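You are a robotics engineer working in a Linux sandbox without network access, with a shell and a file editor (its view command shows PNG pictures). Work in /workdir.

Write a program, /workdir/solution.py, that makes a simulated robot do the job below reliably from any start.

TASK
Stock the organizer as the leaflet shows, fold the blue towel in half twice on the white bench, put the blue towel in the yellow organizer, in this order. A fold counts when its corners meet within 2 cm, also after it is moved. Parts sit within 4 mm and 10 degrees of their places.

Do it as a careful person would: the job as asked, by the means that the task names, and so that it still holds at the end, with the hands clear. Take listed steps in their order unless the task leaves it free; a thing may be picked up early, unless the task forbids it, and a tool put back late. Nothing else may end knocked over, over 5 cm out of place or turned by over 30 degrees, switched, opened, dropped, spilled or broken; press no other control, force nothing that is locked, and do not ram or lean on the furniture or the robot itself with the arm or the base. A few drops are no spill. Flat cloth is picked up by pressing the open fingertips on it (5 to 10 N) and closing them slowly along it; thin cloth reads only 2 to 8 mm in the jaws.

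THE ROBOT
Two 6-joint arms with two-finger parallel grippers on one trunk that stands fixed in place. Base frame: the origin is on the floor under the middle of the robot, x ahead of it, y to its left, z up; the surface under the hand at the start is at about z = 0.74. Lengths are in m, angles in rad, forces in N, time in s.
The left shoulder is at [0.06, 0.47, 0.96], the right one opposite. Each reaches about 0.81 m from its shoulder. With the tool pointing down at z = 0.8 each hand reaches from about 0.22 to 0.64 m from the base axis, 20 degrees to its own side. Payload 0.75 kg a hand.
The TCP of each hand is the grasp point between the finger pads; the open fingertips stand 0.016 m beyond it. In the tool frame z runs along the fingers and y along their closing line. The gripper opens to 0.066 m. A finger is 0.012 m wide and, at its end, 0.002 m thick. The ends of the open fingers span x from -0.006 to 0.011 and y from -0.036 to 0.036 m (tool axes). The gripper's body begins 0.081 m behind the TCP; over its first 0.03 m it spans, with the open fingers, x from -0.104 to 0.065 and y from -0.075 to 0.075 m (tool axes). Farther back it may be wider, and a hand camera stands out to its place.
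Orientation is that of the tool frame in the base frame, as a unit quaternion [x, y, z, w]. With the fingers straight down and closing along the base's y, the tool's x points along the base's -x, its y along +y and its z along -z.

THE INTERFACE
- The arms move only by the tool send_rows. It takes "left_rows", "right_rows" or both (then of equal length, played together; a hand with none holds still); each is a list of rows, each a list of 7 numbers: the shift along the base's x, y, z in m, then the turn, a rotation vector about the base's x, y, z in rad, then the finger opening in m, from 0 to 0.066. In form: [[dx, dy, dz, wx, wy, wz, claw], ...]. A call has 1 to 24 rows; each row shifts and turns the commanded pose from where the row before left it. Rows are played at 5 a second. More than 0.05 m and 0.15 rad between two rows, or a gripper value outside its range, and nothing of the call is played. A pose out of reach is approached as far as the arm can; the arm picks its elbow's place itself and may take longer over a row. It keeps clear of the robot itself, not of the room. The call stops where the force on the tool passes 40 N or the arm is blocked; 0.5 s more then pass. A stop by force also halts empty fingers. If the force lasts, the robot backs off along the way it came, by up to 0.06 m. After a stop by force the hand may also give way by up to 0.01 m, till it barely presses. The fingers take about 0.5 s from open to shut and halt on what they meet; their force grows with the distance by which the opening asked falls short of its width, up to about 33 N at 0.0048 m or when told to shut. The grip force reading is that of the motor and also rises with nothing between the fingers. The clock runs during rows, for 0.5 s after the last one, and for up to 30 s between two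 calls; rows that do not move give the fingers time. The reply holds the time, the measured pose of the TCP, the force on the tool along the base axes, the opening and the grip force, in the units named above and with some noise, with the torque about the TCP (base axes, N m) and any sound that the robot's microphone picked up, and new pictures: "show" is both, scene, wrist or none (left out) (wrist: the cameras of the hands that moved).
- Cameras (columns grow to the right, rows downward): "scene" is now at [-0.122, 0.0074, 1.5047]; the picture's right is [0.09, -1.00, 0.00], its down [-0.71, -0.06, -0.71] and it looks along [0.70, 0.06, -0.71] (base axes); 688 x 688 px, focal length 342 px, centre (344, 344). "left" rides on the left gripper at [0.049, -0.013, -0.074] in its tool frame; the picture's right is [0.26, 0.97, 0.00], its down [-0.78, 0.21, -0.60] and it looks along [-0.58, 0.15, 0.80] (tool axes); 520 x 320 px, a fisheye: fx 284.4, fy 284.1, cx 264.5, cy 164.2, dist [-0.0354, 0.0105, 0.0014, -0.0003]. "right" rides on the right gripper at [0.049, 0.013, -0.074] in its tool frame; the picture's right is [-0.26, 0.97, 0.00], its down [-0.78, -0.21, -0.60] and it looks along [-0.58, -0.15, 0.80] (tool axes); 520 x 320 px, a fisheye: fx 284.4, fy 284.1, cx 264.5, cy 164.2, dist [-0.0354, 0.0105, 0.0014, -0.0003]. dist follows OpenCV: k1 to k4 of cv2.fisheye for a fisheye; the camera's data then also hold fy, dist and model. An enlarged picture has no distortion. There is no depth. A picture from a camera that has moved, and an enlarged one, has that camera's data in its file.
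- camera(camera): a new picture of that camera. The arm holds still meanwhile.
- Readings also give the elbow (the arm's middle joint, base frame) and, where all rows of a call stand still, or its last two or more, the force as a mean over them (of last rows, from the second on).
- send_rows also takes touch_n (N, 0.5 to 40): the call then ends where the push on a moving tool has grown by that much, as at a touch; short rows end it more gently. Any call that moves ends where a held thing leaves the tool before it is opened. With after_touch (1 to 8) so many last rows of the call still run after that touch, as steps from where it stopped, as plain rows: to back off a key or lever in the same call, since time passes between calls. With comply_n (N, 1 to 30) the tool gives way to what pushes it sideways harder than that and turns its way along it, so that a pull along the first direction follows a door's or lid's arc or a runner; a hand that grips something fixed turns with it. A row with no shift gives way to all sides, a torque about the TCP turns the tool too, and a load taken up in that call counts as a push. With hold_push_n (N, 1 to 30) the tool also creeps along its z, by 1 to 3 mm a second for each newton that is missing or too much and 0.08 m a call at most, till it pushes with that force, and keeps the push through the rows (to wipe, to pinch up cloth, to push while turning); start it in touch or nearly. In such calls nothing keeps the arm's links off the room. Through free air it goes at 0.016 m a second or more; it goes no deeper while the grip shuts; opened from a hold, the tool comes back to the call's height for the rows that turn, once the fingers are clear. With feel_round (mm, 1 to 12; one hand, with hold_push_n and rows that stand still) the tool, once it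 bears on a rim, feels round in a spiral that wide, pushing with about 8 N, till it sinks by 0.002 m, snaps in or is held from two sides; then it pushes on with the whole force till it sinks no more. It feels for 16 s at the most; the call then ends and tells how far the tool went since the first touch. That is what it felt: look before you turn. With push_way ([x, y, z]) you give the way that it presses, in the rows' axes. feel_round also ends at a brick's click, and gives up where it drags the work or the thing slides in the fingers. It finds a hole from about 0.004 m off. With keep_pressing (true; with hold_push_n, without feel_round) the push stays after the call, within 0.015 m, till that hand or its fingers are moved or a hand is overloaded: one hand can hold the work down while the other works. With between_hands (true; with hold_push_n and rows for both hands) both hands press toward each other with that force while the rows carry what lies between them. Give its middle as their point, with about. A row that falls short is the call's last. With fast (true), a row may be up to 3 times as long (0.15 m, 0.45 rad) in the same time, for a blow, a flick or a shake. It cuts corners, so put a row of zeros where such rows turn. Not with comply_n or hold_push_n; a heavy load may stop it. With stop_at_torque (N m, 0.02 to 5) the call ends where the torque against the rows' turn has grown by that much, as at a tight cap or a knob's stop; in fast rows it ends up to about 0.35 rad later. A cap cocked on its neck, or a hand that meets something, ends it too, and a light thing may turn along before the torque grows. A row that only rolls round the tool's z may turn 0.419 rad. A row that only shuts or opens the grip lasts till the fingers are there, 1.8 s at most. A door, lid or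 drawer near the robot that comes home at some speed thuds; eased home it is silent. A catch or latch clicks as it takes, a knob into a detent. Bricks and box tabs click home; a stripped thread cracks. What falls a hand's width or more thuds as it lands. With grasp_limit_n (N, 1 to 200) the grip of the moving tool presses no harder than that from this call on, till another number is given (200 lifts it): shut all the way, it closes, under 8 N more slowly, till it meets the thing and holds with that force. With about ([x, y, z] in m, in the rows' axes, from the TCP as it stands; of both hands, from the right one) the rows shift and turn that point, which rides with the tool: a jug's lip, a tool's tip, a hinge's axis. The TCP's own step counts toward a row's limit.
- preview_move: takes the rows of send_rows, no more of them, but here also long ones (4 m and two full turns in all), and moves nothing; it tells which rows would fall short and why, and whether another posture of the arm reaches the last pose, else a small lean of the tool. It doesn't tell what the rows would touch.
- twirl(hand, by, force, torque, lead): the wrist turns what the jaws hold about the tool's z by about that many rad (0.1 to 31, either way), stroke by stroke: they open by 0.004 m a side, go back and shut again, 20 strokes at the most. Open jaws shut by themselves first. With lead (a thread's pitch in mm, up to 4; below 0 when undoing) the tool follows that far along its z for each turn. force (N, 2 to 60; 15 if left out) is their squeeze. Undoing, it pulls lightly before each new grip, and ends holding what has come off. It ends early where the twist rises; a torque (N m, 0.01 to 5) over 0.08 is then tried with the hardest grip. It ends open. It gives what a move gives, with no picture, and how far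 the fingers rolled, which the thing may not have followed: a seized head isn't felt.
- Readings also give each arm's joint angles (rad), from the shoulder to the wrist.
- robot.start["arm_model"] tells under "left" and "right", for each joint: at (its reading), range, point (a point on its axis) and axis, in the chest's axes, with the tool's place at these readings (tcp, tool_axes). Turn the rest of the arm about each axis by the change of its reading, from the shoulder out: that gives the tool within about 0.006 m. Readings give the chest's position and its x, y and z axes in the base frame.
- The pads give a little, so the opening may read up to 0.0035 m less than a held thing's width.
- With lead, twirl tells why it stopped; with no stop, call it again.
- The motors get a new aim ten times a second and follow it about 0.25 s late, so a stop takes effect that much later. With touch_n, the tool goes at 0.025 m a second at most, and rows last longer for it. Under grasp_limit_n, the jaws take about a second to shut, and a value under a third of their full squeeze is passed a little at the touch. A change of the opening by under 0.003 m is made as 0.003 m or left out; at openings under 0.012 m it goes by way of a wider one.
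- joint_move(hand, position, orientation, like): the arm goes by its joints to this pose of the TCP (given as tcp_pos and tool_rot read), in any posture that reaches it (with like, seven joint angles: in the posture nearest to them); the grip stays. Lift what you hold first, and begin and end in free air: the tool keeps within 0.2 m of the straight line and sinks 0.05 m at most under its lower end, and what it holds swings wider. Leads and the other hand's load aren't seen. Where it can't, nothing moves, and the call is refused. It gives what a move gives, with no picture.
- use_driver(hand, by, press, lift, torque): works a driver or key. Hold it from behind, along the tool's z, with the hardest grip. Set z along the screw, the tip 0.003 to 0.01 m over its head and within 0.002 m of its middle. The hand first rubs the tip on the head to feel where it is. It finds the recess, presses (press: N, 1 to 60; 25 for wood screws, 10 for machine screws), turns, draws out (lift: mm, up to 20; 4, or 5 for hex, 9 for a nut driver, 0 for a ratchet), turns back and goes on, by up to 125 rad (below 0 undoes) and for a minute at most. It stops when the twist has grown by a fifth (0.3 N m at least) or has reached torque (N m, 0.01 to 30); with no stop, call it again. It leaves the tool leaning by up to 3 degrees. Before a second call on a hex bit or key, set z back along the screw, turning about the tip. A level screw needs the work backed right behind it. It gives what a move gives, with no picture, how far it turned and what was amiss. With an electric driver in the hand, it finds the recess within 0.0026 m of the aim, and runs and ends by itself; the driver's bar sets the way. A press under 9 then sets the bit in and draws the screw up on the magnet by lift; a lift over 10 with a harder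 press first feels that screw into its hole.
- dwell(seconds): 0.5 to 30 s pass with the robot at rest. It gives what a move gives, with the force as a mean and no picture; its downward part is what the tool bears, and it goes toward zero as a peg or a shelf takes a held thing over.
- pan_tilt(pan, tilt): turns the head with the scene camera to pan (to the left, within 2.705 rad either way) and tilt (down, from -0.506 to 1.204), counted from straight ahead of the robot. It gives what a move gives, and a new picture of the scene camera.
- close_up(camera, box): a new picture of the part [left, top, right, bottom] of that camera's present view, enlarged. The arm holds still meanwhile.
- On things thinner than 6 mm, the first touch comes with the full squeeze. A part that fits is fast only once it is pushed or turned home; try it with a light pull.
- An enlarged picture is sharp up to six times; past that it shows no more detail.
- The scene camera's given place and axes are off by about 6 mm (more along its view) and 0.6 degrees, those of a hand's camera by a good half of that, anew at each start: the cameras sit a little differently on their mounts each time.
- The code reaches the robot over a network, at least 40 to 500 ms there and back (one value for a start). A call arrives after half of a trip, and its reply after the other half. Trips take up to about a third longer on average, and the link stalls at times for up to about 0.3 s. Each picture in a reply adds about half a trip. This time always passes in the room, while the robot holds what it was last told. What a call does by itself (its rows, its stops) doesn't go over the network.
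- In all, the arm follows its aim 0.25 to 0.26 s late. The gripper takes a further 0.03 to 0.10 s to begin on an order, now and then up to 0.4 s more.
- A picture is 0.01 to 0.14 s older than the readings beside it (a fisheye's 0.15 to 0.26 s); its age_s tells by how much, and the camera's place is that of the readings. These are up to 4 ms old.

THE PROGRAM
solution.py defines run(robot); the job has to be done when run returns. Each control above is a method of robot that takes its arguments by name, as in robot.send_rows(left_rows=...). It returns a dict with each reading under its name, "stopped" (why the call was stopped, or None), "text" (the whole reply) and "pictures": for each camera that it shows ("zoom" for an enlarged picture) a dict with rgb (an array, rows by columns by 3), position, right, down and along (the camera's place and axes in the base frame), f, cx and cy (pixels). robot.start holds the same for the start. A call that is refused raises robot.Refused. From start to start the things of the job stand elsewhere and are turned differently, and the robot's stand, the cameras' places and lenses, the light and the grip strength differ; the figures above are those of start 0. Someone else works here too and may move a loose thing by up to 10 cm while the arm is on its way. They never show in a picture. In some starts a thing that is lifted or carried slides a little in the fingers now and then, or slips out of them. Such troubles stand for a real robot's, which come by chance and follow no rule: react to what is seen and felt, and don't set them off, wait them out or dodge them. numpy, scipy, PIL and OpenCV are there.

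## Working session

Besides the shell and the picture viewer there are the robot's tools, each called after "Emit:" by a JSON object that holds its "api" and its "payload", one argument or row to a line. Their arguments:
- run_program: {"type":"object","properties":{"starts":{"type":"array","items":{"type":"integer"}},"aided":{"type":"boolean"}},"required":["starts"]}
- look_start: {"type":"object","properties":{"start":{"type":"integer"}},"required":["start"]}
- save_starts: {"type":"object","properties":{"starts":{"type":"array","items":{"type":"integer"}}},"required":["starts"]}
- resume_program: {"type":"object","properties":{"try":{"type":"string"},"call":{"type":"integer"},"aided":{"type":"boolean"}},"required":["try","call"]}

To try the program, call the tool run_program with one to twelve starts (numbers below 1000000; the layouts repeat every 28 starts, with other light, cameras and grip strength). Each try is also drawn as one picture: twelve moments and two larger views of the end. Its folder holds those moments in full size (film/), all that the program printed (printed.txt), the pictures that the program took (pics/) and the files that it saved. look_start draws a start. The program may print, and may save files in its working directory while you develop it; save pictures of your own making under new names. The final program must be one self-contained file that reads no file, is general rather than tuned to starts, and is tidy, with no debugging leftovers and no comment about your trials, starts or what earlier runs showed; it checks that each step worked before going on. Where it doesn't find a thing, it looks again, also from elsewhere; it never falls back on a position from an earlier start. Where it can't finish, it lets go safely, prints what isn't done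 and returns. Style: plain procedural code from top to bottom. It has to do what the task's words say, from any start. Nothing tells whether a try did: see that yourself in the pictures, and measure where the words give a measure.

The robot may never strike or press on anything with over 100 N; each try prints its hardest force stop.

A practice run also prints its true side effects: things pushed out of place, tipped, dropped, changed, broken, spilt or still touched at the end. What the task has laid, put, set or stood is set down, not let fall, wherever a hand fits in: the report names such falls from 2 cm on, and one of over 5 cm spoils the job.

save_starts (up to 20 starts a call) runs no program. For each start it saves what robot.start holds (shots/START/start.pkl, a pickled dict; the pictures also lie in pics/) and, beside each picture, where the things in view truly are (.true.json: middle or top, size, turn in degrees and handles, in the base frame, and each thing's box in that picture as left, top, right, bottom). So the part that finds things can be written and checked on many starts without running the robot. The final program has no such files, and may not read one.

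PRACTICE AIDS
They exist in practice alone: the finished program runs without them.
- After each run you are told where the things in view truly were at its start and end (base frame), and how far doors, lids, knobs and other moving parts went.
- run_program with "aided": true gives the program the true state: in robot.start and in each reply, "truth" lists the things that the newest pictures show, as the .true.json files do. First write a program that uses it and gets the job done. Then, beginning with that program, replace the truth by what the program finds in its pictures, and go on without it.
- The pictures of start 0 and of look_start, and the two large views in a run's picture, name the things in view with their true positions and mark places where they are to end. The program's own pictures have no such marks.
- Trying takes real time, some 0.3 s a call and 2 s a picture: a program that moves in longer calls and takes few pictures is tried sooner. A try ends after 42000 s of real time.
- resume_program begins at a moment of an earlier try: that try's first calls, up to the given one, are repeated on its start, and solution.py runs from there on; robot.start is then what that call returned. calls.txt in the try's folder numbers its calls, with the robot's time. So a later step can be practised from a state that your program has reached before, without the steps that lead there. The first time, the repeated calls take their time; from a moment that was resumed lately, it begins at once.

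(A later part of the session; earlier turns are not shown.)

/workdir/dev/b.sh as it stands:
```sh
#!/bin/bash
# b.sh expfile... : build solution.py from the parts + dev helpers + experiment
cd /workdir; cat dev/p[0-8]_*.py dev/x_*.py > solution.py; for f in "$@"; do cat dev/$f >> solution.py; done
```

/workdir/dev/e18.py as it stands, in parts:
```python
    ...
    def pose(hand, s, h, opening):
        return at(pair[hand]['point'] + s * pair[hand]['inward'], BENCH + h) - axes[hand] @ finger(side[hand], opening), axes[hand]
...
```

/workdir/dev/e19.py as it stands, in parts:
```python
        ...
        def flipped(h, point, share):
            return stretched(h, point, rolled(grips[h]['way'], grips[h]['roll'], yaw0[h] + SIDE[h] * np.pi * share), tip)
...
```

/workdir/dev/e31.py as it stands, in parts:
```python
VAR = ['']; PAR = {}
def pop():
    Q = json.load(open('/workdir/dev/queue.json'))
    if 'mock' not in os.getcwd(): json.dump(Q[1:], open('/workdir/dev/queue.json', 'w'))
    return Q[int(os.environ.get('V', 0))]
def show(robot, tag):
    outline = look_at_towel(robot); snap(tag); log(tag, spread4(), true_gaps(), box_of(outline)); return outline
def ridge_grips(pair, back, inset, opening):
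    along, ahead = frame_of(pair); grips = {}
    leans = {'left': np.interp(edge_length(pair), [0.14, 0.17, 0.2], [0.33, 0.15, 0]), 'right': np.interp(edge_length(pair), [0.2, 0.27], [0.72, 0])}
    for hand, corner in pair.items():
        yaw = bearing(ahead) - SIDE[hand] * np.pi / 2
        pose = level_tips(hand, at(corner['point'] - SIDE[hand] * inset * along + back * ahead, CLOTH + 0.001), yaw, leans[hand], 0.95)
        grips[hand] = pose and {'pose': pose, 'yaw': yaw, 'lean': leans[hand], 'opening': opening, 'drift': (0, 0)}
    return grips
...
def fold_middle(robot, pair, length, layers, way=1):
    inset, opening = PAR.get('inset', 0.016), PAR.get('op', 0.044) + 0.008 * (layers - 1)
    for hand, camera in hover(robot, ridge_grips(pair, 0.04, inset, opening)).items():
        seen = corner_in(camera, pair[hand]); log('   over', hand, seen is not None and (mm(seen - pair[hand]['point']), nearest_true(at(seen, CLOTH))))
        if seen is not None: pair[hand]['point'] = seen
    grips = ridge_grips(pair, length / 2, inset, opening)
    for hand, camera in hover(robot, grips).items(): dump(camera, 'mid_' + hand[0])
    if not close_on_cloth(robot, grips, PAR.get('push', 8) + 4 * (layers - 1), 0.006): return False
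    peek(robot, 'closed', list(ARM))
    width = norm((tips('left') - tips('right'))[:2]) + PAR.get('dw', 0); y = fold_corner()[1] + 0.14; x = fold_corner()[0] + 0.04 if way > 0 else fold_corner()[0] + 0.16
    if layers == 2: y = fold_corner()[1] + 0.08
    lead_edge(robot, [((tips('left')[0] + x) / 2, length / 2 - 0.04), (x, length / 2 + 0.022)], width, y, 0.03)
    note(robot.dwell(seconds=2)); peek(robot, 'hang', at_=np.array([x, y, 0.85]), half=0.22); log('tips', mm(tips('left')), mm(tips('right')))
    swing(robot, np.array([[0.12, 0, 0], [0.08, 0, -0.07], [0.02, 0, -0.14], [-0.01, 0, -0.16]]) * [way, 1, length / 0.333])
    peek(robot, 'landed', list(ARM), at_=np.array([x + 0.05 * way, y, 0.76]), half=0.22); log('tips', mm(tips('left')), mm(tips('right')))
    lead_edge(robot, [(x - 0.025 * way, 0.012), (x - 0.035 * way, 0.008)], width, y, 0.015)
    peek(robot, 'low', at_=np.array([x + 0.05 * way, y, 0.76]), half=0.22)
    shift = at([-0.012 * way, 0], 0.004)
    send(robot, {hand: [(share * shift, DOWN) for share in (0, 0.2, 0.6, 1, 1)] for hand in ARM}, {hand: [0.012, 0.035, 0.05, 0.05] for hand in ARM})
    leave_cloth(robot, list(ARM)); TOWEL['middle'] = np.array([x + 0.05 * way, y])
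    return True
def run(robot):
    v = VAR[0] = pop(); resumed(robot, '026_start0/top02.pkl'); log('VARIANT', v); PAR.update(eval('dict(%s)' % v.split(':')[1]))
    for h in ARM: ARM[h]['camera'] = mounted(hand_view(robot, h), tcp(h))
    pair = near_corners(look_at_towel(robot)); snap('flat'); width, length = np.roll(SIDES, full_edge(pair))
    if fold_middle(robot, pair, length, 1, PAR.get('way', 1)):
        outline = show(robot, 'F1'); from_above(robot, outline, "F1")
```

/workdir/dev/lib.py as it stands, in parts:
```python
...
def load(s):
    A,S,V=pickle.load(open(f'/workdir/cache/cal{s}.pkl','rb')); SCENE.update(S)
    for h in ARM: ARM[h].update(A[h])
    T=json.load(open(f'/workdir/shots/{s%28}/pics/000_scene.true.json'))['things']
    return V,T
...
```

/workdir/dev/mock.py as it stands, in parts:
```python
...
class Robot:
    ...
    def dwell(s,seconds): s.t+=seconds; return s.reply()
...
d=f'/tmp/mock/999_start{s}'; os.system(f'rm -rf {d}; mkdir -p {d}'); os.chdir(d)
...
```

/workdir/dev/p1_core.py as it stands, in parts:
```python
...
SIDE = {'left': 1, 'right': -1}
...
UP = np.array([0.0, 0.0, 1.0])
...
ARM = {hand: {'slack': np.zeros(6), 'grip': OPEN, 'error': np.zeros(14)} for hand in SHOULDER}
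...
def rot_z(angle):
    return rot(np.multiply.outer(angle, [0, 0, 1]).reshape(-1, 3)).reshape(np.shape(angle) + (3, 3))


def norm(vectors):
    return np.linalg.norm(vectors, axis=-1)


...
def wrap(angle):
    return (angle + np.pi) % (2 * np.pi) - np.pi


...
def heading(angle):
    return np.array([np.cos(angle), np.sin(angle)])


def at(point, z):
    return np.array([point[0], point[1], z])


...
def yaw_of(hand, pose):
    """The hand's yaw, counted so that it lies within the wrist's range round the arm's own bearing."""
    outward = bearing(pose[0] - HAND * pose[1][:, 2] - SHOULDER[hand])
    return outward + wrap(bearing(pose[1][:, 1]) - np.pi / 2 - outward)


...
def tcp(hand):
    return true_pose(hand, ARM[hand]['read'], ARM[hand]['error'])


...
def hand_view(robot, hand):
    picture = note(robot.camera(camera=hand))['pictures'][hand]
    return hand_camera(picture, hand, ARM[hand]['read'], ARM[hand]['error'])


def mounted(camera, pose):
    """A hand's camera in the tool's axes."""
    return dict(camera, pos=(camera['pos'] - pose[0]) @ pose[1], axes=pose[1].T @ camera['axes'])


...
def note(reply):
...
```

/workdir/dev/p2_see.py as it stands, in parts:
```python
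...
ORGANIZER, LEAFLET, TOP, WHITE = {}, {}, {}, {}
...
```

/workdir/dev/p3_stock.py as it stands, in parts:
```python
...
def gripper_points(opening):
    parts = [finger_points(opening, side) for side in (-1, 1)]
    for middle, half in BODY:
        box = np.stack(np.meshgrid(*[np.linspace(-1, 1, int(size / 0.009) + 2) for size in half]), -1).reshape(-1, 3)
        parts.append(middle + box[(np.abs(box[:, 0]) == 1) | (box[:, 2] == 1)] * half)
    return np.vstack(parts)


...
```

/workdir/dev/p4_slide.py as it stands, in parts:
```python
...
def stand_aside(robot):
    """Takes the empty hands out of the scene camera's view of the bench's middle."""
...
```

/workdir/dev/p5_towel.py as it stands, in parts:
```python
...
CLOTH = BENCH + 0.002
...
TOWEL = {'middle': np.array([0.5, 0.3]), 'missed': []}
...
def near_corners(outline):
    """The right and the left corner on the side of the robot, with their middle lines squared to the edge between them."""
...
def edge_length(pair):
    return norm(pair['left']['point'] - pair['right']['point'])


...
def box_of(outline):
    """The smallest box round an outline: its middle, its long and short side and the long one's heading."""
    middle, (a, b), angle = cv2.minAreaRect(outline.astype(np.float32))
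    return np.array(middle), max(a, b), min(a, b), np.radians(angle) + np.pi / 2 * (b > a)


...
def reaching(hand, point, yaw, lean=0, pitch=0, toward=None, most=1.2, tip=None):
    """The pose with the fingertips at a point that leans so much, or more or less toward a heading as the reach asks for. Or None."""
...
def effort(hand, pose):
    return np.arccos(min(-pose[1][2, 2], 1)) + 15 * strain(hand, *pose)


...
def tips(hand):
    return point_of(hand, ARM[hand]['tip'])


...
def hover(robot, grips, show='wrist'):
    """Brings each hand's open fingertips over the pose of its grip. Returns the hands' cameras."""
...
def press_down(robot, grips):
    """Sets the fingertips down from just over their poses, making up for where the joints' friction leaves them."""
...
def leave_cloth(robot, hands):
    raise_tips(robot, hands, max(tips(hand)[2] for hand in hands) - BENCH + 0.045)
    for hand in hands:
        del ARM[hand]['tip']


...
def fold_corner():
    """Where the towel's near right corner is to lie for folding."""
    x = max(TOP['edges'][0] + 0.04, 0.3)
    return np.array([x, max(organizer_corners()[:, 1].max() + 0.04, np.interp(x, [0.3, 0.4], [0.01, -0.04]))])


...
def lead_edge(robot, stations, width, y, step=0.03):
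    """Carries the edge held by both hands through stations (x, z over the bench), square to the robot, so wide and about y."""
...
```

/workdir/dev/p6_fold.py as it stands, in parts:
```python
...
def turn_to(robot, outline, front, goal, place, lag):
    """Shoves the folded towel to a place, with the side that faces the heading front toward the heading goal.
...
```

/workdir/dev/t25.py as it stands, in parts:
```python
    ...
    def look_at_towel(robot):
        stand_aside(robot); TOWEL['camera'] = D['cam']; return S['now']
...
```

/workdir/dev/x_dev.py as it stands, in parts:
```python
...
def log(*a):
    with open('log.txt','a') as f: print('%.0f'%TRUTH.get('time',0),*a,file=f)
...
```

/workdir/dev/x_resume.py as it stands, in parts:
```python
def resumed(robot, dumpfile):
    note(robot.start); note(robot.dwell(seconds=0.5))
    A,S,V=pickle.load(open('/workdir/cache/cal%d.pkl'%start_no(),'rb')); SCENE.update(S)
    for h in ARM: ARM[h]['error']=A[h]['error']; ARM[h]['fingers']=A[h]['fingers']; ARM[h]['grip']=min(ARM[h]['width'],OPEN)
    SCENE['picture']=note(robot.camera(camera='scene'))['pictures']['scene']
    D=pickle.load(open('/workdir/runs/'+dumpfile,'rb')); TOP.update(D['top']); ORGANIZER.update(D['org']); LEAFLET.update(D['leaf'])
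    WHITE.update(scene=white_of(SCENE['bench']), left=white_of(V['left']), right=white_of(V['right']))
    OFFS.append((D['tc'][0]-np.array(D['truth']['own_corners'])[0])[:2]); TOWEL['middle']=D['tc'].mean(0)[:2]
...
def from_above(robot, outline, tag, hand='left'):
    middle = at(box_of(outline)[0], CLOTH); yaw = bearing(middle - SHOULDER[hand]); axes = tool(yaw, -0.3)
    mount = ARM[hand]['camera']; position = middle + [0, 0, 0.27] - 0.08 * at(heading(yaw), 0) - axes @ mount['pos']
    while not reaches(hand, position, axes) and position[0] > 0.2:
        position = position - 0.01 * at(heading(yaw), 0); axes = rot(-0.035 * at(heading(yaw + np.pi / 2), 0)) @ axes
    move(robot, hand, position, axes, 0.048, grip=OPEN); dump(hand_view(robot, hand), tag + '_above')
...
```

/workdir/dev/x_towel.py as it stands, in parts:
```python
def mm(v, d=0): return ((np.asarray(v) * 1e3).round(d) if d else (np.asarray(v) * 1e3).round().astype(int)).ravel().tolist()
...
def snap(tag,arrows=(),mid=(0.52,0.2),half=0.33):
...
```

View /workdir/view/a.png

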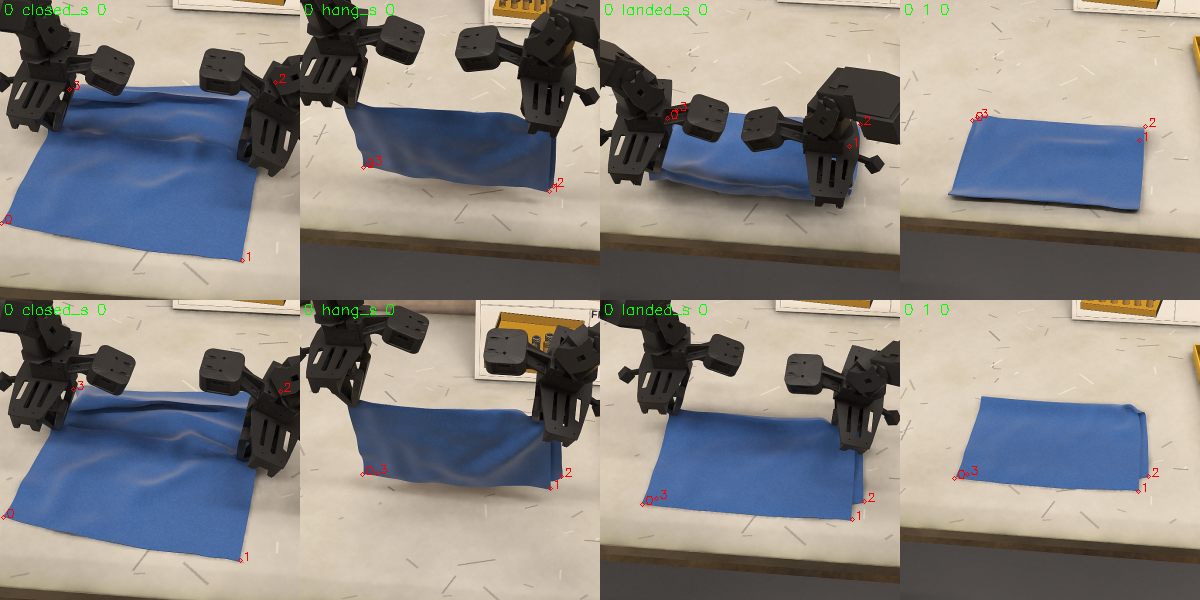

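```bash
cd /workdir; python3 - <<'E'
s=open('dev/e31.py').read()
s=s.replace("grips[hand] = pose and {'pose': pose, 'yaw': yaw, 'lean': leans[hand],","grips[hand] = pose and {'pose': pose, 'yaw': yaw, 'lean': np.arcsin(pose[1][:2, 2] @ heading(yaw)),")
s=s.replace("width = norm((tips('left') - tips('right'))[:2]) + PAR.get('dw', 0);","log('leans', [ARM[h]['lean'] for h in ARM], mm(tips('left') - tips('right'))); width = (0.297 if layers == 1 else edge_length(pair)) - 2 * inset + PAR.get('dw', 0.004);")
s=s.replace("    note(robot.dwell(seconds=2));","    lead_edge(robot, [(x, length / 2 + 0.022)], width, y, 0.3)\n    note(robot.dwell(seconds=2));")
s=s.replace("[(x - 0.025 * way, 0.012), (x - 0.035 * way, 0.008)]","[(x - 0.025 * way, 0.012), (x - 0.06 * way, 0.008)]").replace("x = fold_corner()[0] + 0.04 if way > 0 else fold_corner()[0] + 0.16","x = fold_corner()[0] + 0.055 if way > 0 else fold_corner()[0] + 0.13")
open('dev/e31.py','w').write(s)
E
echo '["all:","all:way=-1,op=0.04,dw=0.01"]' > dev/queue.json; dev/b.sh e31.py t25.py; V=0 python3 dev/mock.py 0 2>&1 | tail -3; grep -E "PATHGAP|REACH|STOP|POSE|leans" /tmp/mock/999_start0/log.txt | cut -c1-150| head; dev/b.sh e31.py
cat > dev/two.sh <<'E'
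#!/bin/bash
# two.sh size "specs" run1 run2 ... : one row per run
cd /workdir; size=$1; specs=$2; shift 2; n=$(echo $specs | wc -w); i=0
for r in "$@"; do python3 dev/mm.py $r $n $size $specs; cp view/a.png /tmp/row$i.png; i=$((i+1)); done
python3 -c "
import cv2,numpy as np
cv2.imwrite('/workdir/view/a.png',np.vstack([cv2.imread('/tmp/row%d.png'%k) for k in range($i)]))"
E
chmod +x dev/two.sh
```

```text
mock ok: calls 29 sim s 37 pics 16
18 leans [np.float64(0.0), np.float64(0.56)] [5, 254, -5]
```

Emit:
{"api": "resume_program", "payload": {
  "try": "026_start0",
  "call": 61,
  "aided": true
}}

```text
start 0: the program ran to its end; ended at 192 s after 30 calls; force stops 0; side effects: none; picture: runs/063_start0/film.png
truly, at the start (base frame, m): yellow organizer middle [0.462, 0.026, 0.755], turned -81.0 degrees; brass pipe nipple middle [0.318, -0.196, 0.759], turned -177.0 degrees; brass pipe nipple middle [0.632, -0.241, 0.765], turned 127.0 degrees; brass pipe nipple middle [0.553, -0.187, 0.772], turned 106.0 degrees; brass pipe nipple middle [0.576, -0.286, 0.778], turned -31.0 degrees; brass pipe nipple middle [0.661, -0.173, 0.784], turned -54.0 degrees; brass pipe nipple middle [0.438, -0.279, 0.791], turned -87.0 degrees; black pipe nipple middle [0.552, -0.35, 0.759], turned -84.0 degrees; black pipe nipple middle [0.343, -0.355, 0.765], turned -179.0 degrees; black pipe nipple middle [0.451, -0.177, 0.772], turned -65.0 degrees; black pipe nipple middle [0.296, -0.277, 0.778], turned 66.0 degrees; black pipe nipple middle [0.35, -0.257, 0.784], turned 119.0 degrees; black pipe nipple middle [0.504, -0.215, 0.791], turned 176.0 degrees; blue towel middle [0.475, 0.37, 0.755], its own corners [[0.439, 0.372, 0.741], [0.402, 0.289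, 0.764], [0.508, 0.244, 0.741], [0.585, 0.468, 0.741]], 36% lying open; white bench top [0.595, 0.215, 0.74], turned -90.0 degrees; yellow organizer top [0.516, 0.034, 0.744], turned -81.0 degrees
truly, at the end (base frame, m): yellow organizer middle [0.509, -0.238, 0.755], turned -81.0 degrees; brass pipe nipple middle [0.318, -0.196, 0.759], turned -177.0 degrees; brass pipe nipple middle [0.654, -0.355, 0.765], turned 128.0 degrees; brass pipe nipple middle [0.58, -0.367, 0.772], turned 111.0 degrees; brass pipe nipple middle [0.601, -0.364, 0.778], turned -8.0 degrees; brass pipe nipple middle [0.694, -0.348, 0.784], turned -63.0 degrees; brass pipe nipple middle [0.456, -0.387, 0.791], turned -92.0 degrees; black pipe nipple middle [0.557, -0.373, 0.759], turned -83.0 degrees; black pipe nipple middle [0.341, -0.359, 0.765], turned 176.0 degrees; black pipe nipple middle [0.485, -0.386, 0.772], turned -69.0 degrees; black pipe nipple middle [0.296, -0.277, 0.778], turned 66.0 degrees; black pipe nipple middle [0.374, -0.403, 0.784], turned 113.0 degrees; black pipe nipple middle [0.532, -0.378, 0.791], turned 171.0 degrees; blue towel middle [0.356, 0.147, 0.742], its own corners [[0.437, 0.294, 0.741], [0.41, 0.019, 0.741], [0.431, -0.002, 0.741], [0.439, 0.29, 0.742]], 51% lying open; white bench top [0.595, 0.215, 0.74], turned -90.0 degrees; yellow organizer top [0.564, -0.229, 0.744], turned -81.0 degrees
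```

Emit:
{"api": "resume_program", "payload": {
  "try": "026_start0",
  "call": 61,
  "aided": true
}}

```text
start 0: the program ran to its end; ended at 196 s after 30 calls; force stops 0; side effects: none; picture: runs/064_start0/film.png
truly, at the start (base frame, m): yellow organizer middle [0.462, 0.026, 0.755], turned -81.0 degrees; brass pipe nipple middle [0.318, -0.196, 0.759], turned -177.0 degrees; brass pipe nipple middle [0.632, -0.241, 0.765], turned 127.0 degrees; brass pipe nipple middle [0.553, -0.187, 0.772], turned 106.0 degrees; brass pipe nipple middle [0.576, -0.286, 0.778], turned -31.0 degrees; brass pipe nipple middle [0.661, -0.173, 0.784], turned -54.0 degrees; brass pipe nipple middle [0.438, -0.279, 0.791], turned -87.0 degrees; black pipe nipple middle [0.552, -0.35, 0.759], turned -84.0 degrees; black pipe nipple middle [0.343, -0.355, 0.765], turned -179.0 degrees; black pipe nipple middle [0.451, -0.177, 0.772], turned -65.0 degrees; black pipe nipple middle [0.296, -0.277, 0.778], turned 66.0 degrees; black pipe nipple middle [0.35, -0.257, 0.784], turned 119.0 degrees; black pipe nipple middle [0.504, -0.215, 0.791], turned 176.0 degrees; blue towel middle [0.475, 0.37, 0.755], its own corners [[0.439, 0.372, 0.741], [0.402, 0.289, 0.764], [0.508, 0.244, 0.741], [0.585, 0.468, 0.741]], 36% lying open; white bench top [0.595, 0.215, 0.74], turned -90.0 degrees; yellow organizer top [0.516, 0.034, 0.744], turned -81.0 degrees
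truly, at the end (base frame, m): yellow organizer middle [0.509, -0.238, 0.755], turned -81.0 degrees; brass pipe nipple middle [0.318, -0.196, 0.759], turned -177.0 degrees; brass pipe nipple middle [0.654, -0.355, 0.765], turned 128.0 degrees; brass pipe nipple middle [0.58, -0.367, 0.772], turned 111.0 degrees; brass pipe nipple middle [0.601, -0.364, 0.778], turned -8.0 degrees; brass pipe nipple middle [0.694, -0.348, 0.784], turned -63.0 degrees; brass pipe nipple middle [0.456, -0.387, 0.791], turned -92.0 degrees; black pipe nipple middle [0.557, -0.373, 0.759], turned -83.0 degrees; black pipe nipple middle [0.341, -0.359, 0.765], turned 176.0 degrees; black pipe nipple middle [0.485, -0.386, 0.772], turned -69.0 degrees; black pipe nipple middle [0.296, -0.277, 0.778], turned 66.0 degrees; black pipe nipple middle [0.374, -0.403, 0.784], turned 113.0 degrees; black pipe nipple middle [0.532, -0.378, 0.791], turned 171.0 degrees; blue towel middle [0.409, 0.143, 0.742], its own corners [[0.334, 0.296, 0.743], [0.322, 0.003, 0.742], [0.329, -0.003, 0.741], [0.336, 0.291, 0.741]], 51% lying open; white bench top [0.595, 0.215, 0.74], turned -90.0 degrees; yellow organizer top [0.564, -0.229, 0.744], turned -81.0 degrees
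```

```bash
cd /workdir; for r in 063 064; do tail -n +5 runs/${r}_start0/log.txt | cut -c1-200; done; dev/two.sh 300 "0:closed_s 0:hang_s 0:low_s 0:1" 063 064
```

```text
156     down ([2, -2, -2], [-3, -11, 1]) ([1, 2, -1], [11, -9, 0])
168     closed ('left', 0.0018, 'c3[77,1,-3]') ('right', 0.002, 'c2[141,-37,0]')
168    closed [340, 314, 741, 305, 21, 741, 595, -12, 742, 561, 278, 741] [0.0018, 0.002] 
168 leans [np.float64(0.0), np.float64(0.43999999999999995)] [30, 251, 3]
175    hang [347, 293, 779, 338, 6, 779, 360, -3, 781, 355, 286, 780] [] 3-0[8,-7,1] 2-1[22,-9,2]
175 tips [353, 283, 929] [352, 17, 928]
177    landed [441, 289, 743, 434, 7, 741, 472, 1, 741, 473, 286, 751] [0.0018, 0.002] 3-0[32,-3,8] 2-1[38,-6,0]
177 tips [347, 285, 776] [342, 16, 769]
180    low [437, 294, 741, 419, 16, 741, 441, -3, 742, 439, 291, 742] [] 3-0[2,-3,1] 2-1[22,-19,1]
188 TOP 1 F1 0.51 [447, 290, 741, 420, 15, 741, 441, -6, 741, 449, 286, 742]
188 F1 MAX 296 3-0[2,-4,1] 2-1[21,-21,0] (array([0.3641, 0.1442]), 0.29884612560272217, 0.17042404413223267, np.float64(1.5416397728646))
156     down ([2, -3, -2], [-5, -13, -3]) ([1, 4, -1], [12, -7, -1])
172     closed ('left', 0.0018, 'c3[75,0,-6]') ('right', 0.002, 'c2[139,-41,0]')
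172    closed [343, 317, 741, 306, 23, 741, 594, -12, 742, 562, 277, 741] [0.0018, 0.002] 
172 leans [np.float64(0.0), np.float64(0.43999999999999984)] [32, 248, 5]
179    hang [424, 292, 784, 412, 6, 779, 434, -3, 781, 432, 285, 784] [] 3-0[8,-7,0] 2-1[22,-9,2]
179 tips [430, 282, 932] [427, 14, 929]
181    landed [301, 297, 743, 293, 5, 741, 306, -3, 741, 307, 291, 741] [0.0018, 0.002] 2-1[13,-8,0] 0-3[-6,6,2]
181 tips [439, 286, 774] [434, 15, 771]
184    low [339, 293, 743, 337, 0, 742, 344, -6, 741, 342, 288, 741] [] 1-2[-7,6,1] 0-3[-3,5,2]
192 TOP 1 F1 0.51 [344, 292, 743, 332, -1, 742, 339, -7, 741, 346, 287, 741]
192 F1 MAX 299 1-2[-7,6,1] 0-3[-2,5,2] (array([0.4239, 0.1403]), 0.3016469180583954, 0.1755923628807068, np.float64(1.5292037426803116))
```

View /workdir/view/a.png

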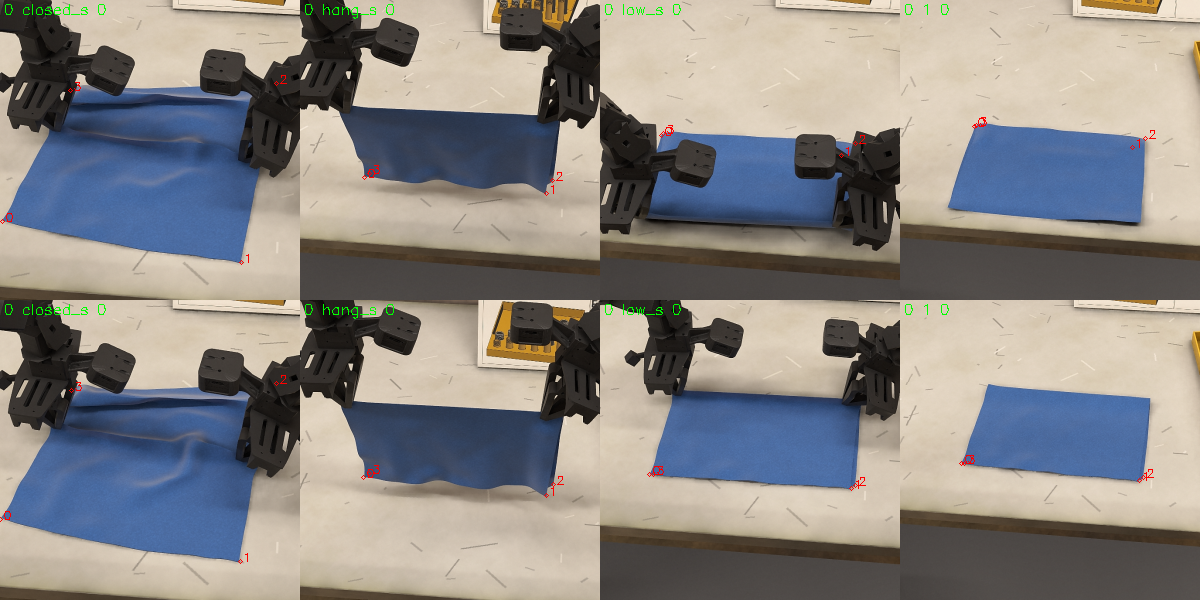

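```bash
cd /workdir
tail -12 runs/064_start0/calls.txt | cut -c1-110; ls runs/064_start0 | head -30 | tr '\n' ' '
```

```text
80 180.8 s send_rows
81 181.0 s close_up
82 181.4 s camera
83 181.8 s camera
84 183.8 s send_rows
85 184.1 s close_up
86 185.8 s send_rows
87 187.4 s send_rows
88 191.8 s send_rows
89 192.0 s close_up
90 195.0 s send_rows
91 195.3 s camera
calls.txt film film.png log.txt pics printed.txt solution.py top00.pkl top00.png top01.pkl top01.png w000_mid_l.pkl w001_mid_r.pkl w002_closed_s.pkl w003_closed_l.pkl w004_closed_r.pkl w005_hang_s.pkl w006_landed_s.pkl w007_landed_l.pkl w008_landed_r.pkl w009_low_s.pkl w010_F1_above.pkl 
```

```bash
cd /workdir; python3 - <<'E'
s=open('dev/e31.py').read()
s=s[:s.index('def run(robot)')]
s=s.replace("inset, opening = PAR.get('inset', 0.016), PAR.get('op', 0.044) + 0.008 * (layers - 1)","inset, opening = PAR.get('inset', 0.016 if layers == 1 else 0.02), PAR.get('op', 0.04 if layers == 1 else 0.05)")
s=s.replace("PAR.get('push', 8) + 4 * (layers - 1)","PAR.get('push', 8 if layers == 1 else 12)").replace("PAR.get('dw', 0.004)","PAR.get('dw', 0.01)")
open('dev/y_mid.py','w').write(s)
open('dev/e32.py','w').write('''
def run(robot):
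    v = VAR[0] = pop(); resumed(robot, '064_start0/top01.pkl'); log('VARIANT', v); PAR.update(eval('dict(%s)' % v.split(':')[1]))
    for h in ARM: ARM[h]['camera'] = mounted(hand_view(robot, h), tcp(h))
    outline, _ = turn_to(robot, look_at_towel(robot), 0, -np.pi / 2, fold_corner() + [0.15, 0.11], 0.25)
    pair = near_corners(outline); snap('turned'); log('BOX', box_of(outline), mm(edge_length(pair)))
    if fold_middle(robot, pair, box_of(outline)[1] - 0.003, 2, PAR.get('way', 1)):
        outline = show(robot, 'F2'); from_above(robot, outline, "F2")
''')
E
echo '["a:way=1"]' > dev/queue.json; cat dev/t25.py | head -40 | cut -c1-200; dev/b.sh y_mid.py e32.py
```

```text
_run = run
def rect(x0, y0, x1, y1, turn=0):
    P = np.array([(x0, y0), (x1, y0), (x1, y1), (x0, y1)]); P = P.mean(0) + (P - P.mean(0)) @ rot_z(turn)[:2, :2].T
    return np.vstack([np.linspace(a, b, int(norm(a - b) / 0.002), endpoint=False) for a, b in zip(P, np.roll(P, -1, 0))])
def far_end(camera, guess, width): return guess + [0, 0, 0.03]
def run(robot):
    global look_at_towel, towel_outline, corner_in, shove
    D = pickle.load(open('/workdir/runs/026_start0/top02.pkl', 'rb')); TOP.update(D['top'])
    import inspect
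    S = {'now': rect(0.29, 0.01, 0.62, 0.305) if 'all' in pop() else rect(0.31, 0.0, 0.48, 0.3)}
    def look_at_towel(robot):
        stand_aside(robot); TOWEL['camera'] = D['cam']; return S['now']
    _shove = shove
    def shove(robot, point, end, turn, level=CLOTH):
        ok = _shove(robot, point, end, turn, level)
        if ok: S['now'] = end + (S['now'] - point) @ rot_z(turn)[:2, :2].T
        return ok
    def after(name, now):
        f = globals()[name]
        def g(*a, **k): r = f(*a, **k); S['now'] = now; return r
        globals()[name] = g
    after('fold_first', rect(0.31, 0.0, 0.48, 0.3)); after('fold_second', rect(0.31, 0.03, 0.46, 0.197))
    for n in ('draw_into_tray',):
        if n in globals(): after(n, rect(0.48, -0.31, 0.65, -0.16))
    towel_outline = lambda cam: rect(0.31, 0.0, 0.48, 0.3)
    corner_in = lambda cam, corner, w=0: corner['point'] + 0.002
    globals()['edge_in'] = lambda *a: 0.002
    _run(robot)
_fo = follow
def follow(robot, paths, grip=None, **o):
    if len(paths) == 2:
        G = gripper_points(0.03)[::3]; g = [cKDTree(a[0] + G @ a[1].T).query(b[0] + G @ b[1].T)[0].min() for a, b in zip(paths['left'], paths['right'])]
        if min(g) < 0.045: log('      PATHGAP', mm(g), mm(paths['left'][-1][0]), mm(paths['right'][-1][0]))
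    return _fo(robot, paths, grip, **o)
_tell = tell
def tell(robot, corner, tag, hands):
    log('  POSE', tag, *[(tcp(h)[1][:, 2].round(2), round(tcp(h)[1][2, 1], 2), inverse(h, *tcp(h))[3:].round(2)) for h in ARM]); _tell(robot, corner, tag, hands)
```

Emit:
{"api": "resume_program", "payload": {
  "try": "064_start0",
  "call": 88,
  "aided": true
}}

```text
start 0: the program crashed; ended at 237 s after 21 calls; force stops 0; side effects: none; picture: runs/065_start0/film.png
truly, at the start (base frame, m): yellow organizer middle [0.462, 0.026, 0.755], turned -81.0 degrees; brass pipe nipple middle [0.318, -0.196, 0.759], turned -177.0 degrees; brass pipe nipple middle [0.632, -0.241, 0.765], turned 127.0 degrees; brass pipe nipple middle [0.553, -0.187, 0.772], turned 106.0 degrees; brass pipe nipple middle [0.576, -0.286, 0.778], turned -31.0 degrees; brass pipe nipple middle [0.661, -0.173, 0.784], turned -54.0 degrees; brass pipe nipple middle [0.438, -0.279, 0.791], turned -87.0 degrees; black pipe nipple middle [0.552, -0.35, 0.759], turned -84.0 degrees; black pipe nipple middle [0.343, -0.355, 0.765], turned -179.0 degrees; black pipe nipple middle [0.451, -0.177, 0.772], turned -65.0 degrees; black pipe nipple middle [0.296, -0.277, 0.778], turned 66.0 degrees; black pipe nipple middle [0.35, -0.257, 0.784], turned 119.0 degrees; black pipe nipple middle [0.504, -0.215, 0.791], turned 176.0 degrees; blue towel middle [0.475, 0.37, 0.755], its own corners [[0.439, 0.372, 0.741], [0.402, 0.289, 0.764], [0.508, 0.244, 0.741], [0.585, 0.468, 0.741]], 36% lying open; white bench top [0.595, 0.215, 0.74], turned -90.0 degrees; yellow organizer top [0.516, 0.034, 0.744], turned -81.0 degrees
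truly, at the end (base frame, m): yellow organizer middle [0.509, -0.238, 0.755], turned -81.0 degrees; brass pipe nipple middle [0.318, -0.196, 0.759], turned -177.0 degrees; brass pipe nipple middle [0.654, -0.355, 0.765], turned 128.0 degrees; brass pipe nipple middle [0.58, -0.367, 0.772], turned 111.0 degrees; brass pipe nipple middle [0.601, -0.364, 0.778], turned -8.0 degrees; brass pipe nipple middle [0.694, -0.348, 0.784], turned -63.0 degrees; brass pipe nipple middle [0.456, -0.387, 0.791], turned -92.0 degrees; black pipe nipple middle [0.557, -0.373, 0.759], turned -83.0 degrees; black pipe nipple middle [0.341, -0.359, 0.765], turned 176.0 degrees; black pipe nipple middle [0.485, -0.386, 0.772], turned -69.0 degrees; black pipe nipple middle [0.296, -0.277, 0.778], turned 66.0 degrees; black pipe nipple middle [0.374, -0.403, 0.784], turned 113.0 degrees; black pipe nipple middle [0.532, -0.378, 0.791], turned 171.0 degrees; blue towel middle [0.448, 0.128, 0.744], its own corners [[0.555, 0.231, 0.743], [0.306, 0.184, 0.742], [0.301, 0.176, 0.741], [0.553, 0.231, 0.741]], 46% lying open; white bench top [0.595, 0.215, 0.74], turned -90.0 degrees; yellow organizer top [0.564, -0.229, 0.744], turned -81.0 degrees
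Traceback (most recent call last):
  File "solution.py", line 2557, in run
    if fold_middle(robot, pair, box_of(outline)[1] - 0.003, 2, PAR.get('way', 1)):
       ~~~~~~~~~~~^^^^^^^^^^^^^^^^^^^^^^^^^^^^^^^^^^^^^^^^^^^^^^^^^^^^^^^^^^^^^^^
  File "solution.py", line 2535, in fold_middle
    for hand, camera in hover(robot, grips).items(): dump(camera, 'mid_' + hand[0])
                        ~~~~~^^^^^^^^^^^^^^
  File "solution.py", line 1660, in hover
    (position, axes), path = grip['pose'], [tcp(hand)]
                             ~~~~^^^^^^^^
TypeError: 'NoneType' object is not subscriptable
```

```bash
cd /workdir; for r in 065; do tail -n +2 runs/${r}_start0/log.txt | cut -c1-200; done; python3 dev/mm.py 065 3 380 0:closed_s 0:closed_l 0:hang_s 0:landed_s 0:1 0:F2_above
```

```text
201     down ([0, 0, -3], [-1, -3, -3])
206    shoved left [2, -10, -1] [-22, 10, 16] [-13.8   8.   17.2]
214   TURNED 1-2[4,8,1] 0-3[2,1,2] (array([0.4525, 0.1224]), 0.2728090286254883, 0.1697518676519394, np.float64(0.3601441677699184))
222     down ([-1, 0, -3], [0, -4, -7])
225    shoved left [2, -12, -1] [-41, -13, 18] [ 2.8 -8.2 14.8]
232   TURNED 1-2[5,8,1] 0-3[2,0,2] (array([0.4577, 0.1222]), 0.2688967287540436, 0.17176225781440735, np.float64(0.1933201451751265))
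232 TOP 0 turned 0.46 [565, 227, 743, 316, 180, 742, 311, 172, 741, 563, 227, 741]
232 BOX (array([0.4577, 0.1222]), 0.2688967287540436, 0.17176225781440735, np.float64(0.1933201451751265)) [164]
236    over left ([1, 2], 'c1[-2,-1,0]')
236    over right ([-2, 16], 'c2[-38,138,-1]')Traceback (most recent call last):
  File "/workdir/dev/mm.py", line 10, in <module>
    D=pickle.load(open(f,'rb')); c=D['cam']; im=c['rgb'][...,::-1].copy(); sc=size/max(im.shape[:2])
                  ~~~~^^^^^^^^
FileNotFoundError: [Errno 2] No such file or directory: '/workdir/runs/065_start0/top01.pkl'
```

View /workdir/view/a.png

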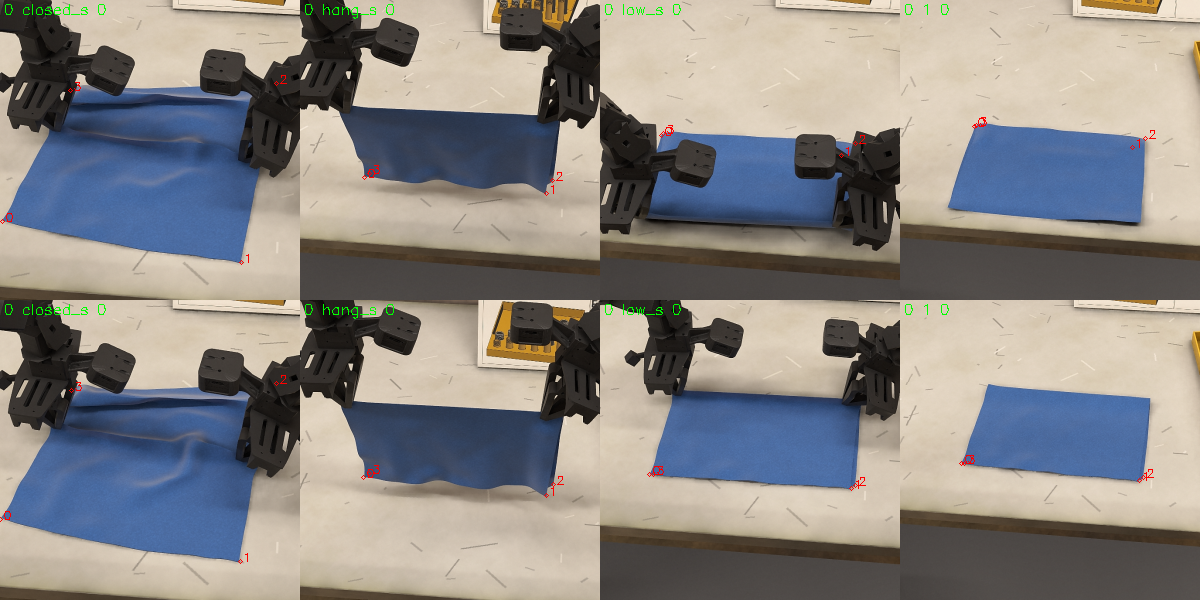

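```bash
cd /workdir; python3 dev/mm.py 065 3 380 0:0 0:0 ; python3 - <<'E'
import cv2,numpy as np,glob
F=sorted(glob.glob('/workdir/runs/065_start0/pics/*zoom*.png')); print(len(F))
cv2.imwrite('/workdir/view/a.png',np.hstack([cv2.resize(cv2.imread(f),(400,400)) for f in F[-3:]]))
E
```

```text
3
```

View /workdir/view/a.png

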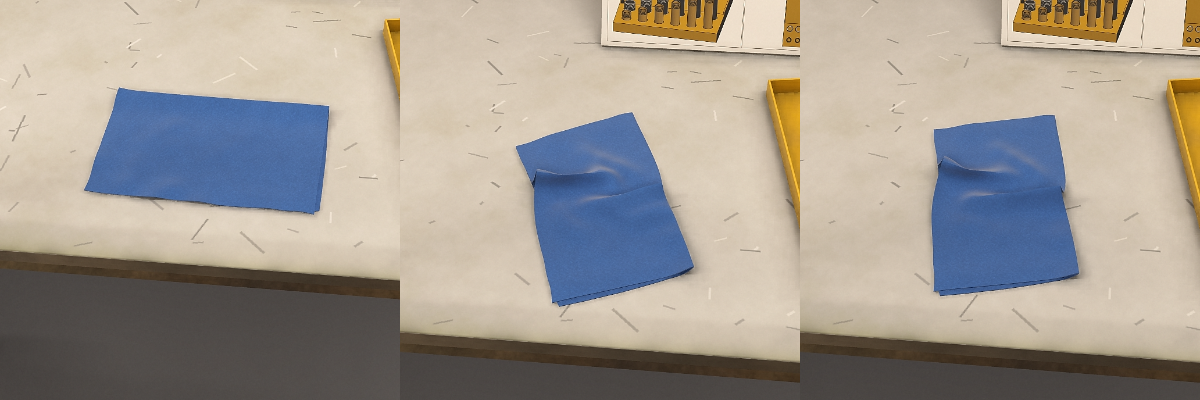

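```bash
cd /workdir; grep -n -A22 "^BODY = " dev/p3_stock.py | cut -c1-170; cat dev/p4_slide.py | sed -n 1,40p | cut -c1-190
```

```text
6:BODY = [((0, 0, -0.096), (0.03, 0.075, 0.015)), ((0.056, 0, -0.082), (0.011, 0.025, 0.011)),
7-        ((-0.07, 0, -0.12), (0.034, 0.025, 0.025)), ((0, 0, -0.16), (0.04, 0.035, 0.05))]
8-MAP = level_grid((0.55, 0.05), 0.8, 0.002)[200:-200]
9-MARGINS = {0.002: np.inf, 0.005: 3.0, 0.009: 1.0, 0.015: 0.3}    # what it costs to come closer to a thing
10-
11-
12-def gripper_points(opening):
13-    parts = [finger_points(opening, side) for side in (-1, 1)]
14-    for middle, half in BODY:
15-        box = np.stack(np.meshgrid(*[np.linspace(-1, 1, int(size / 0.009) + 2) for size in half]), -1).reshape(-1, 3)
16-        parts.append(middle + box[(np.abs(box[:, 0]) == 1) | (box[:, 2] == 1)] * half)
17-    return np.vstack(parts)
18-
19-
20-def height_map(but=None):
21-    """How high things stand on the bench."""
22-    gap, local = organizer_gap(MAP), in_organizer(MAP)
23-    heights = np.where((-0.005 < gap) & (gap < 0) & (local[..., 0] > -0.058), WALL, ground(MAP))
24-    behind, aside = np.moveaxis((MAP[..., :2] - LEAFLET['pose'][:2]) @ rot_z(LEAFLET['pose'][2])[:2, :2], -1, 0)
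25-    heights = np.maximum(heights, BENCH + np.clip(3 * behind + 0.015, 0, 0.29) * (np.abs(aside) < 0.218))
26-    heights = np.maximum(heights, BENCH + 0.06 * TOP['towel'])
27-    for nipple in NIPPLES:
28-        if nipple is not but and nipple['state'] in ('loose', 'seated'):


# ---------------------------------------------------------------- making room on the bench

ASIDE = {'left': (np.array([0.3, 0.6, 0.93]), tool(0.3)), 'right': (np.array([0.27, -0.47, 0.97]), tool(0.3))}
EASY_REACH = 0.56            # a more stretched arm reads its own friction as a high force
SPIN = 0.028                 # pushed this far (m) beside its centre of mass, the organizer turns by 1 rad per m


def cross(a, b):
    return a[..., 0] * b[..., 1] - a[..., 1] * b[..., 0]


def low_tip(axes):
    """The lowest point of the fingertips, in the tool's axes."""
    return np.stack(np.broadcast_arrays(0.002 + 0.006 * np.clip(-axes[..., 2, 0] / 0.1, -1, 1), 0, TIP), -1)


def strain(hand, positions, axes):
    return np.maximum(norm(positions - HAND * axes[..., 2] - SHOULDER[hand]) - EASY_REACH, 0)


def stand_aside(robot):
    """Takes the empty hands out of the scene camera's view of the bench's middle."""
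    for _ in range(2):
        paths = {}
        for hand in ARM:
            position, axes = tcp(hand)
            if norm(position - ASIDE[hand][0]) > 0.04 and 'tip' not in ARM[hand]:
                clear = position + max(0.92 - position[2], 0) * (UP - 0.5 * axes[:, 2] * [1, 1, 0]), axes
                paths[hand] = line(hand, (position, axes), clear, 0.048) + line(hand, clear, ASIDE[hand], 0.048)
        if paths:
            follow(robot, paths)


def leaflet_gap(points):
    behind, aside = np.moveaxis((points[..., :2] - LEAFLET['pose'][:2]) @ rot_z(LEAFLET['pose'][2])[:2, :2], -1, 0)
    return np.maximum(-behind, np.abs(aside) - 0.21)
```

```bash
cd /workdir; cat >> dev/y_mid.py <<'E'
def hands_gap(left, right):
    points = gripper_points(0.03)[::3]
    return cKDTree(left[0] + points @ left[1].T).query(right[0] + points @ right[1].T)[0].min()


def wheel(robot, middle, axis, half, place, turn):
    """Presses a hand on each end of the towel, so far from its middle along the heading axis,
    and slides and turns it with both, keeping it taut. Tells whether they reach."""
    def path(hand, yaw, count):
        return [reaching(hand, at(middle + share * (place - middle) + SIDE[hand] * (half + min(0.03 * share, 0.007)) * heading(axis + share * turn),
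                                  CLOTH), yaw + share * turn, most=0.9) for share in np.linspace(0, 1, count)]

    options = {hand: [(yaw, path(hand, yaw, 6)) for yaw in axis + np.arange(-4, 4) * np.pi / 4] for hand in ARM}
    options = {hand: [(yaw, poses) for yaw, poses in found if None not in poses and abs(yaw_of(hand, poses[-1]) - yaw_of(hand, poses[0]) - turn) < 1]
               for hand, found in options.items()}
    choices = [(min(min(map(hands_gap, left, right)), 0.06) - 0.01 * max(effort('left', pose) for pose in left)
                - 0.01 * max(effort('right', pose) for pose in right) - 0.002 * (abs(yaw_of('left', left[0])) + abs(yaw_of('right', right[0]) - 1)), a, b)
               for a, left in options['left'] for b, right in options['right'] if min(map(hands_gap, left, right)) > 0.025]
    if not choices:
        return False
    yaws = dict(zip(ARM, max(choices)[1:]))
    paths = {hand: path(hand, yaw, int(max(norm(place - middle) / 0.02, abs(turn) / 0.1)) + 4) for hand, yaw in yaws.items()}
    log('   wheel', max(choices), axis, turn)
    grips = {hand: {'pose': (poses[0][0] + 0.002 * UP, poses[0][1]), 'yaw': yaws[hand], 'opening': 0} for hand, poses in paths.items()}
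    hover(robot, grips, None)
    press_down(robot, grips)
    follow(robot, {hand: [(position + min(tips(hand)[2] - CLOTH - 0.002, 0.01) * UP, axes) for position, axes in poses[:1] * 2 + poses]
                   for hand, poses in paths.items()}, hold_push_n=PAR.get('wp', 8), push_way=[0, 0, -1])
    log('   wheeled', *[(mm(tcp(hand)[0] - paths[hand][-1][0]), ARM[hand]['force']) for hand in ARM])
    leave_cloth(robot, list(ARM))
    TOWEL['middle'] = place
    return True
E
cat > dev/e32.py <<'E'

def run(robot):
    v = VAR[0] = pop(); resumed(robot, '064_start0/top01.pkl'); log('VARIANT', v); PAR.update(eval('dict(%s)' % v.split(':')[1]))
    for h in ARM: ARM[h]['camera'] = mounted(hand_view(robot, h), tcp(h))
    middle, long, short, angle = box_of(look_at_towel(robot)); axis = np.pi / 4 + wrap(2 * (angle - np.pi / 4)) / 2
    wheel(robot, middle, axis, 0.1, fold_corner() + [0.15, 0.1], -axis - 0.05)
    outline = show(robot, 'turned'); pair = near_corners(outline); log('BOX', mm(edge_length(pair)))
    if fold_middle(robot, pair, box_of(outline)[1] - 0.003, 2, PAR.get('way', 1)):
        outline = show(robot, 'F2'); from_above(robot, outline, "F2")
E
cat > dev/t26.py <<'E'

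_run = run
def rect(x0, y0, x1, y1, turn=0):
    P = np.array([(x0, y0), (x1, y0), (x1, y1), (x0, y1)]); P = P.mean(0) + (P - P.mean(0)) @ rot_z(turn)[:2, :2].T
    return np.vstack([np.linspace(a, b, int(norm(a - b) / 0.002), endpoint=False) for a, b in zip(P, np.roll(P, -1, 0))])
def run(robot):
    global look_at_towel, corner_in, wheel
    D = pickle.load(open('/workdir/runs/026_start0/top02.pkl', 'rb')); TOP.update(D['top'])
    S = {'now': rect(0.335, -0.005, 0.505, 0.292)}
    def look_at_towel(robot):
        stand_aside(robot); TOWEL['camera'] = D['cam']; return S['now']
    _wheel = wheel
    def wheel(robot, middle, axis, half, place, turn):
        ok = _wheel(robot, middle, axis, half, place, turn)
        if ok: S['now'] = place + (S['now'] - middle) @ rot_z(turn)[:2, :2].T
        return ok
    corner_in = lambda cam, corner, w=0: corner['point'] + 0.002
    _run(robot)
_fo = follow
def follow(robot, paths, grip=None, **o):
    if len(paths) == 2:
        n = max(map(len, paths.values())); P = [p + p[-1:] * (n - len(p)) for p in (paths['left'], paths['right'])]; g = list(map(hands_gap, *P))
        if min(g) < 0.03: log('      PATHGAP', mm(min(g)), mm(paths['left'][-1][0]), mm(paths['right'][-1][0]))
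    return _fo(robot, paths, grip, **o)
E
echo '["a:way=1","a:way=-1"]' > dev/queue.json; dev/b.sh y_mid.py e32.py t26.py; V=0 python3 dev/mock.py 0 2>&1 | tail -3; grep -E "PATHGAP|REACH|STOP|wheel|leans" /tmp/mock/999_start0/log.txt | cut -c1-150| head -20; dev/b.sh y_mid.py e32.py
```

```text
mock ok: calls 35 sim s 57 pics 16
4    wheel (np.float64(0.052174958812721876), np.float64(0.0), np.float64(0.7853981633974483)) 1.5707963267948966 -1.6207963267948966
15    wheeled ([3, -1, -4], array([-0.4,  0.4,  0.6])) ([-2, -4, -7], array([ 0.5, -0.7, -0.1]))
38 leans [np.float64(0.15999999999999995), np.float64(0.7200000000000005)] [14, 121, -2]
```

Emit:
{"api": "resume_program", "payload": {
  "try": "064_start0",
  "call": 88,
  "aided": true
}}

```text
start 0: the program ran to its end; ended at 258 s after 38 calls; force stops 0; side effects: none; picture: runs/066_start0/film.png
truly, at the start (base frame, m): yellow organizer middle [0.462, 0.026, 0.755], turned -81.0 degrees; brass pipe nipple middle [0.318, -0.196, 0.759], turned -177.0 degrees; brass pipe nipple middle [0.632, -0.241, 0.765], turned 127.0 degrees; brass pipe nipple middle [0.553, -0.187, 0.772], turned 106.0 degrees; brass pipe nipple middle [0.576, -0.286, 0.778], turned -31.0 degrees; brass pipe nipple middle [0.661, -0.173, 0.784], turned -54.0 degrees; brass pipe nipple middle [0.438, -0.279, 0.791], turned -87.0 degrees; black pipe nipple middle [0.552, -0.35, 0.759], turned -84.0 degrees; black pipe nipple middle [0.343, -0.355, 0.765], turned -179.0 degrees; black pipe nipple middle [0.451, -0.177, 0.772], turned -65.0 degrees; black pipe nipple middle [0.296, -0.277, 0.778], turned 66.0 degrees; black pipe nipple middle [0.35, -0.257, 0.784], turned 119.0 degrees; black pipe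 nipple middle [0.504, -0.215, 0.791], turned 176.0 degrees; blue towel middle [0.475, 0.37, 0.755], its own corners [[0.439, 0.372, 0.741], [0.402, 0.289, 0.764], [0.508, 0.244, 0.741], [0.585, 0.468, 0.741]], 36% lying open; white bench top [0.595, 0.215, 0.74], turned -90.0 degrees; yellow organizer top [0.516, 0.034, 0.744], turned -81.0 degrees
truly, at the end (base frame, m): yellow organizer middle [0.509, -0.238, 0.755], turned -81.0 degrees; brass pipe nipple middle [0.318, -0.196, 0.759], turned -177.0 degrees; brass pipe nipple middle [0.654, -0.355, 0.765], turned 128.0 degrees; brass pipe nipple middle [0.58, -0.367, 0.772], turned 111.0 degrees; brass pipe nipple middle [0.601, -0.364, 0.778], turned -8.0 degrees; brass pipe nipple middle [0.694, -0.348, 0.784], turned -63.0 degrees; brass pipe nipple middle [0.456, -0.387, 0.791], turned -92.0 degrees; black pipe nipple middle [0.557, -0.373, 0.759], turned -83.0 degrees; black pipe nipple middle [0.341, -0.359, 0.765], turned 176.0 degrees; black pipe nipple middle [0.485, -0.386, 0.772], turned -69.0 degrees; black pipe nipple middle [0.296, -0.277, 0.778], turned 66.0 degrees; black pipe nipple middle [0.374, -0.403, 0.784], turned 113.0 degrees; black pipe nipple middle [0.532, -0.378, 0.791], turned 171.0 degrees; blue towel middle [0.342, 0.082, 0.749], its own corners [[0.408, 0.176, 0.743], [0.398, 0.172, 0.741], [0.42, 0.142, 0.741], [0.415, 0.122, 0.751]], 27% lying open; white bench top [0.595, 0.215, 0.74], turned -90.0 degrees; yellow organizer top [0.564, -0.229, 0.744], turned -81.0 degrees
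```

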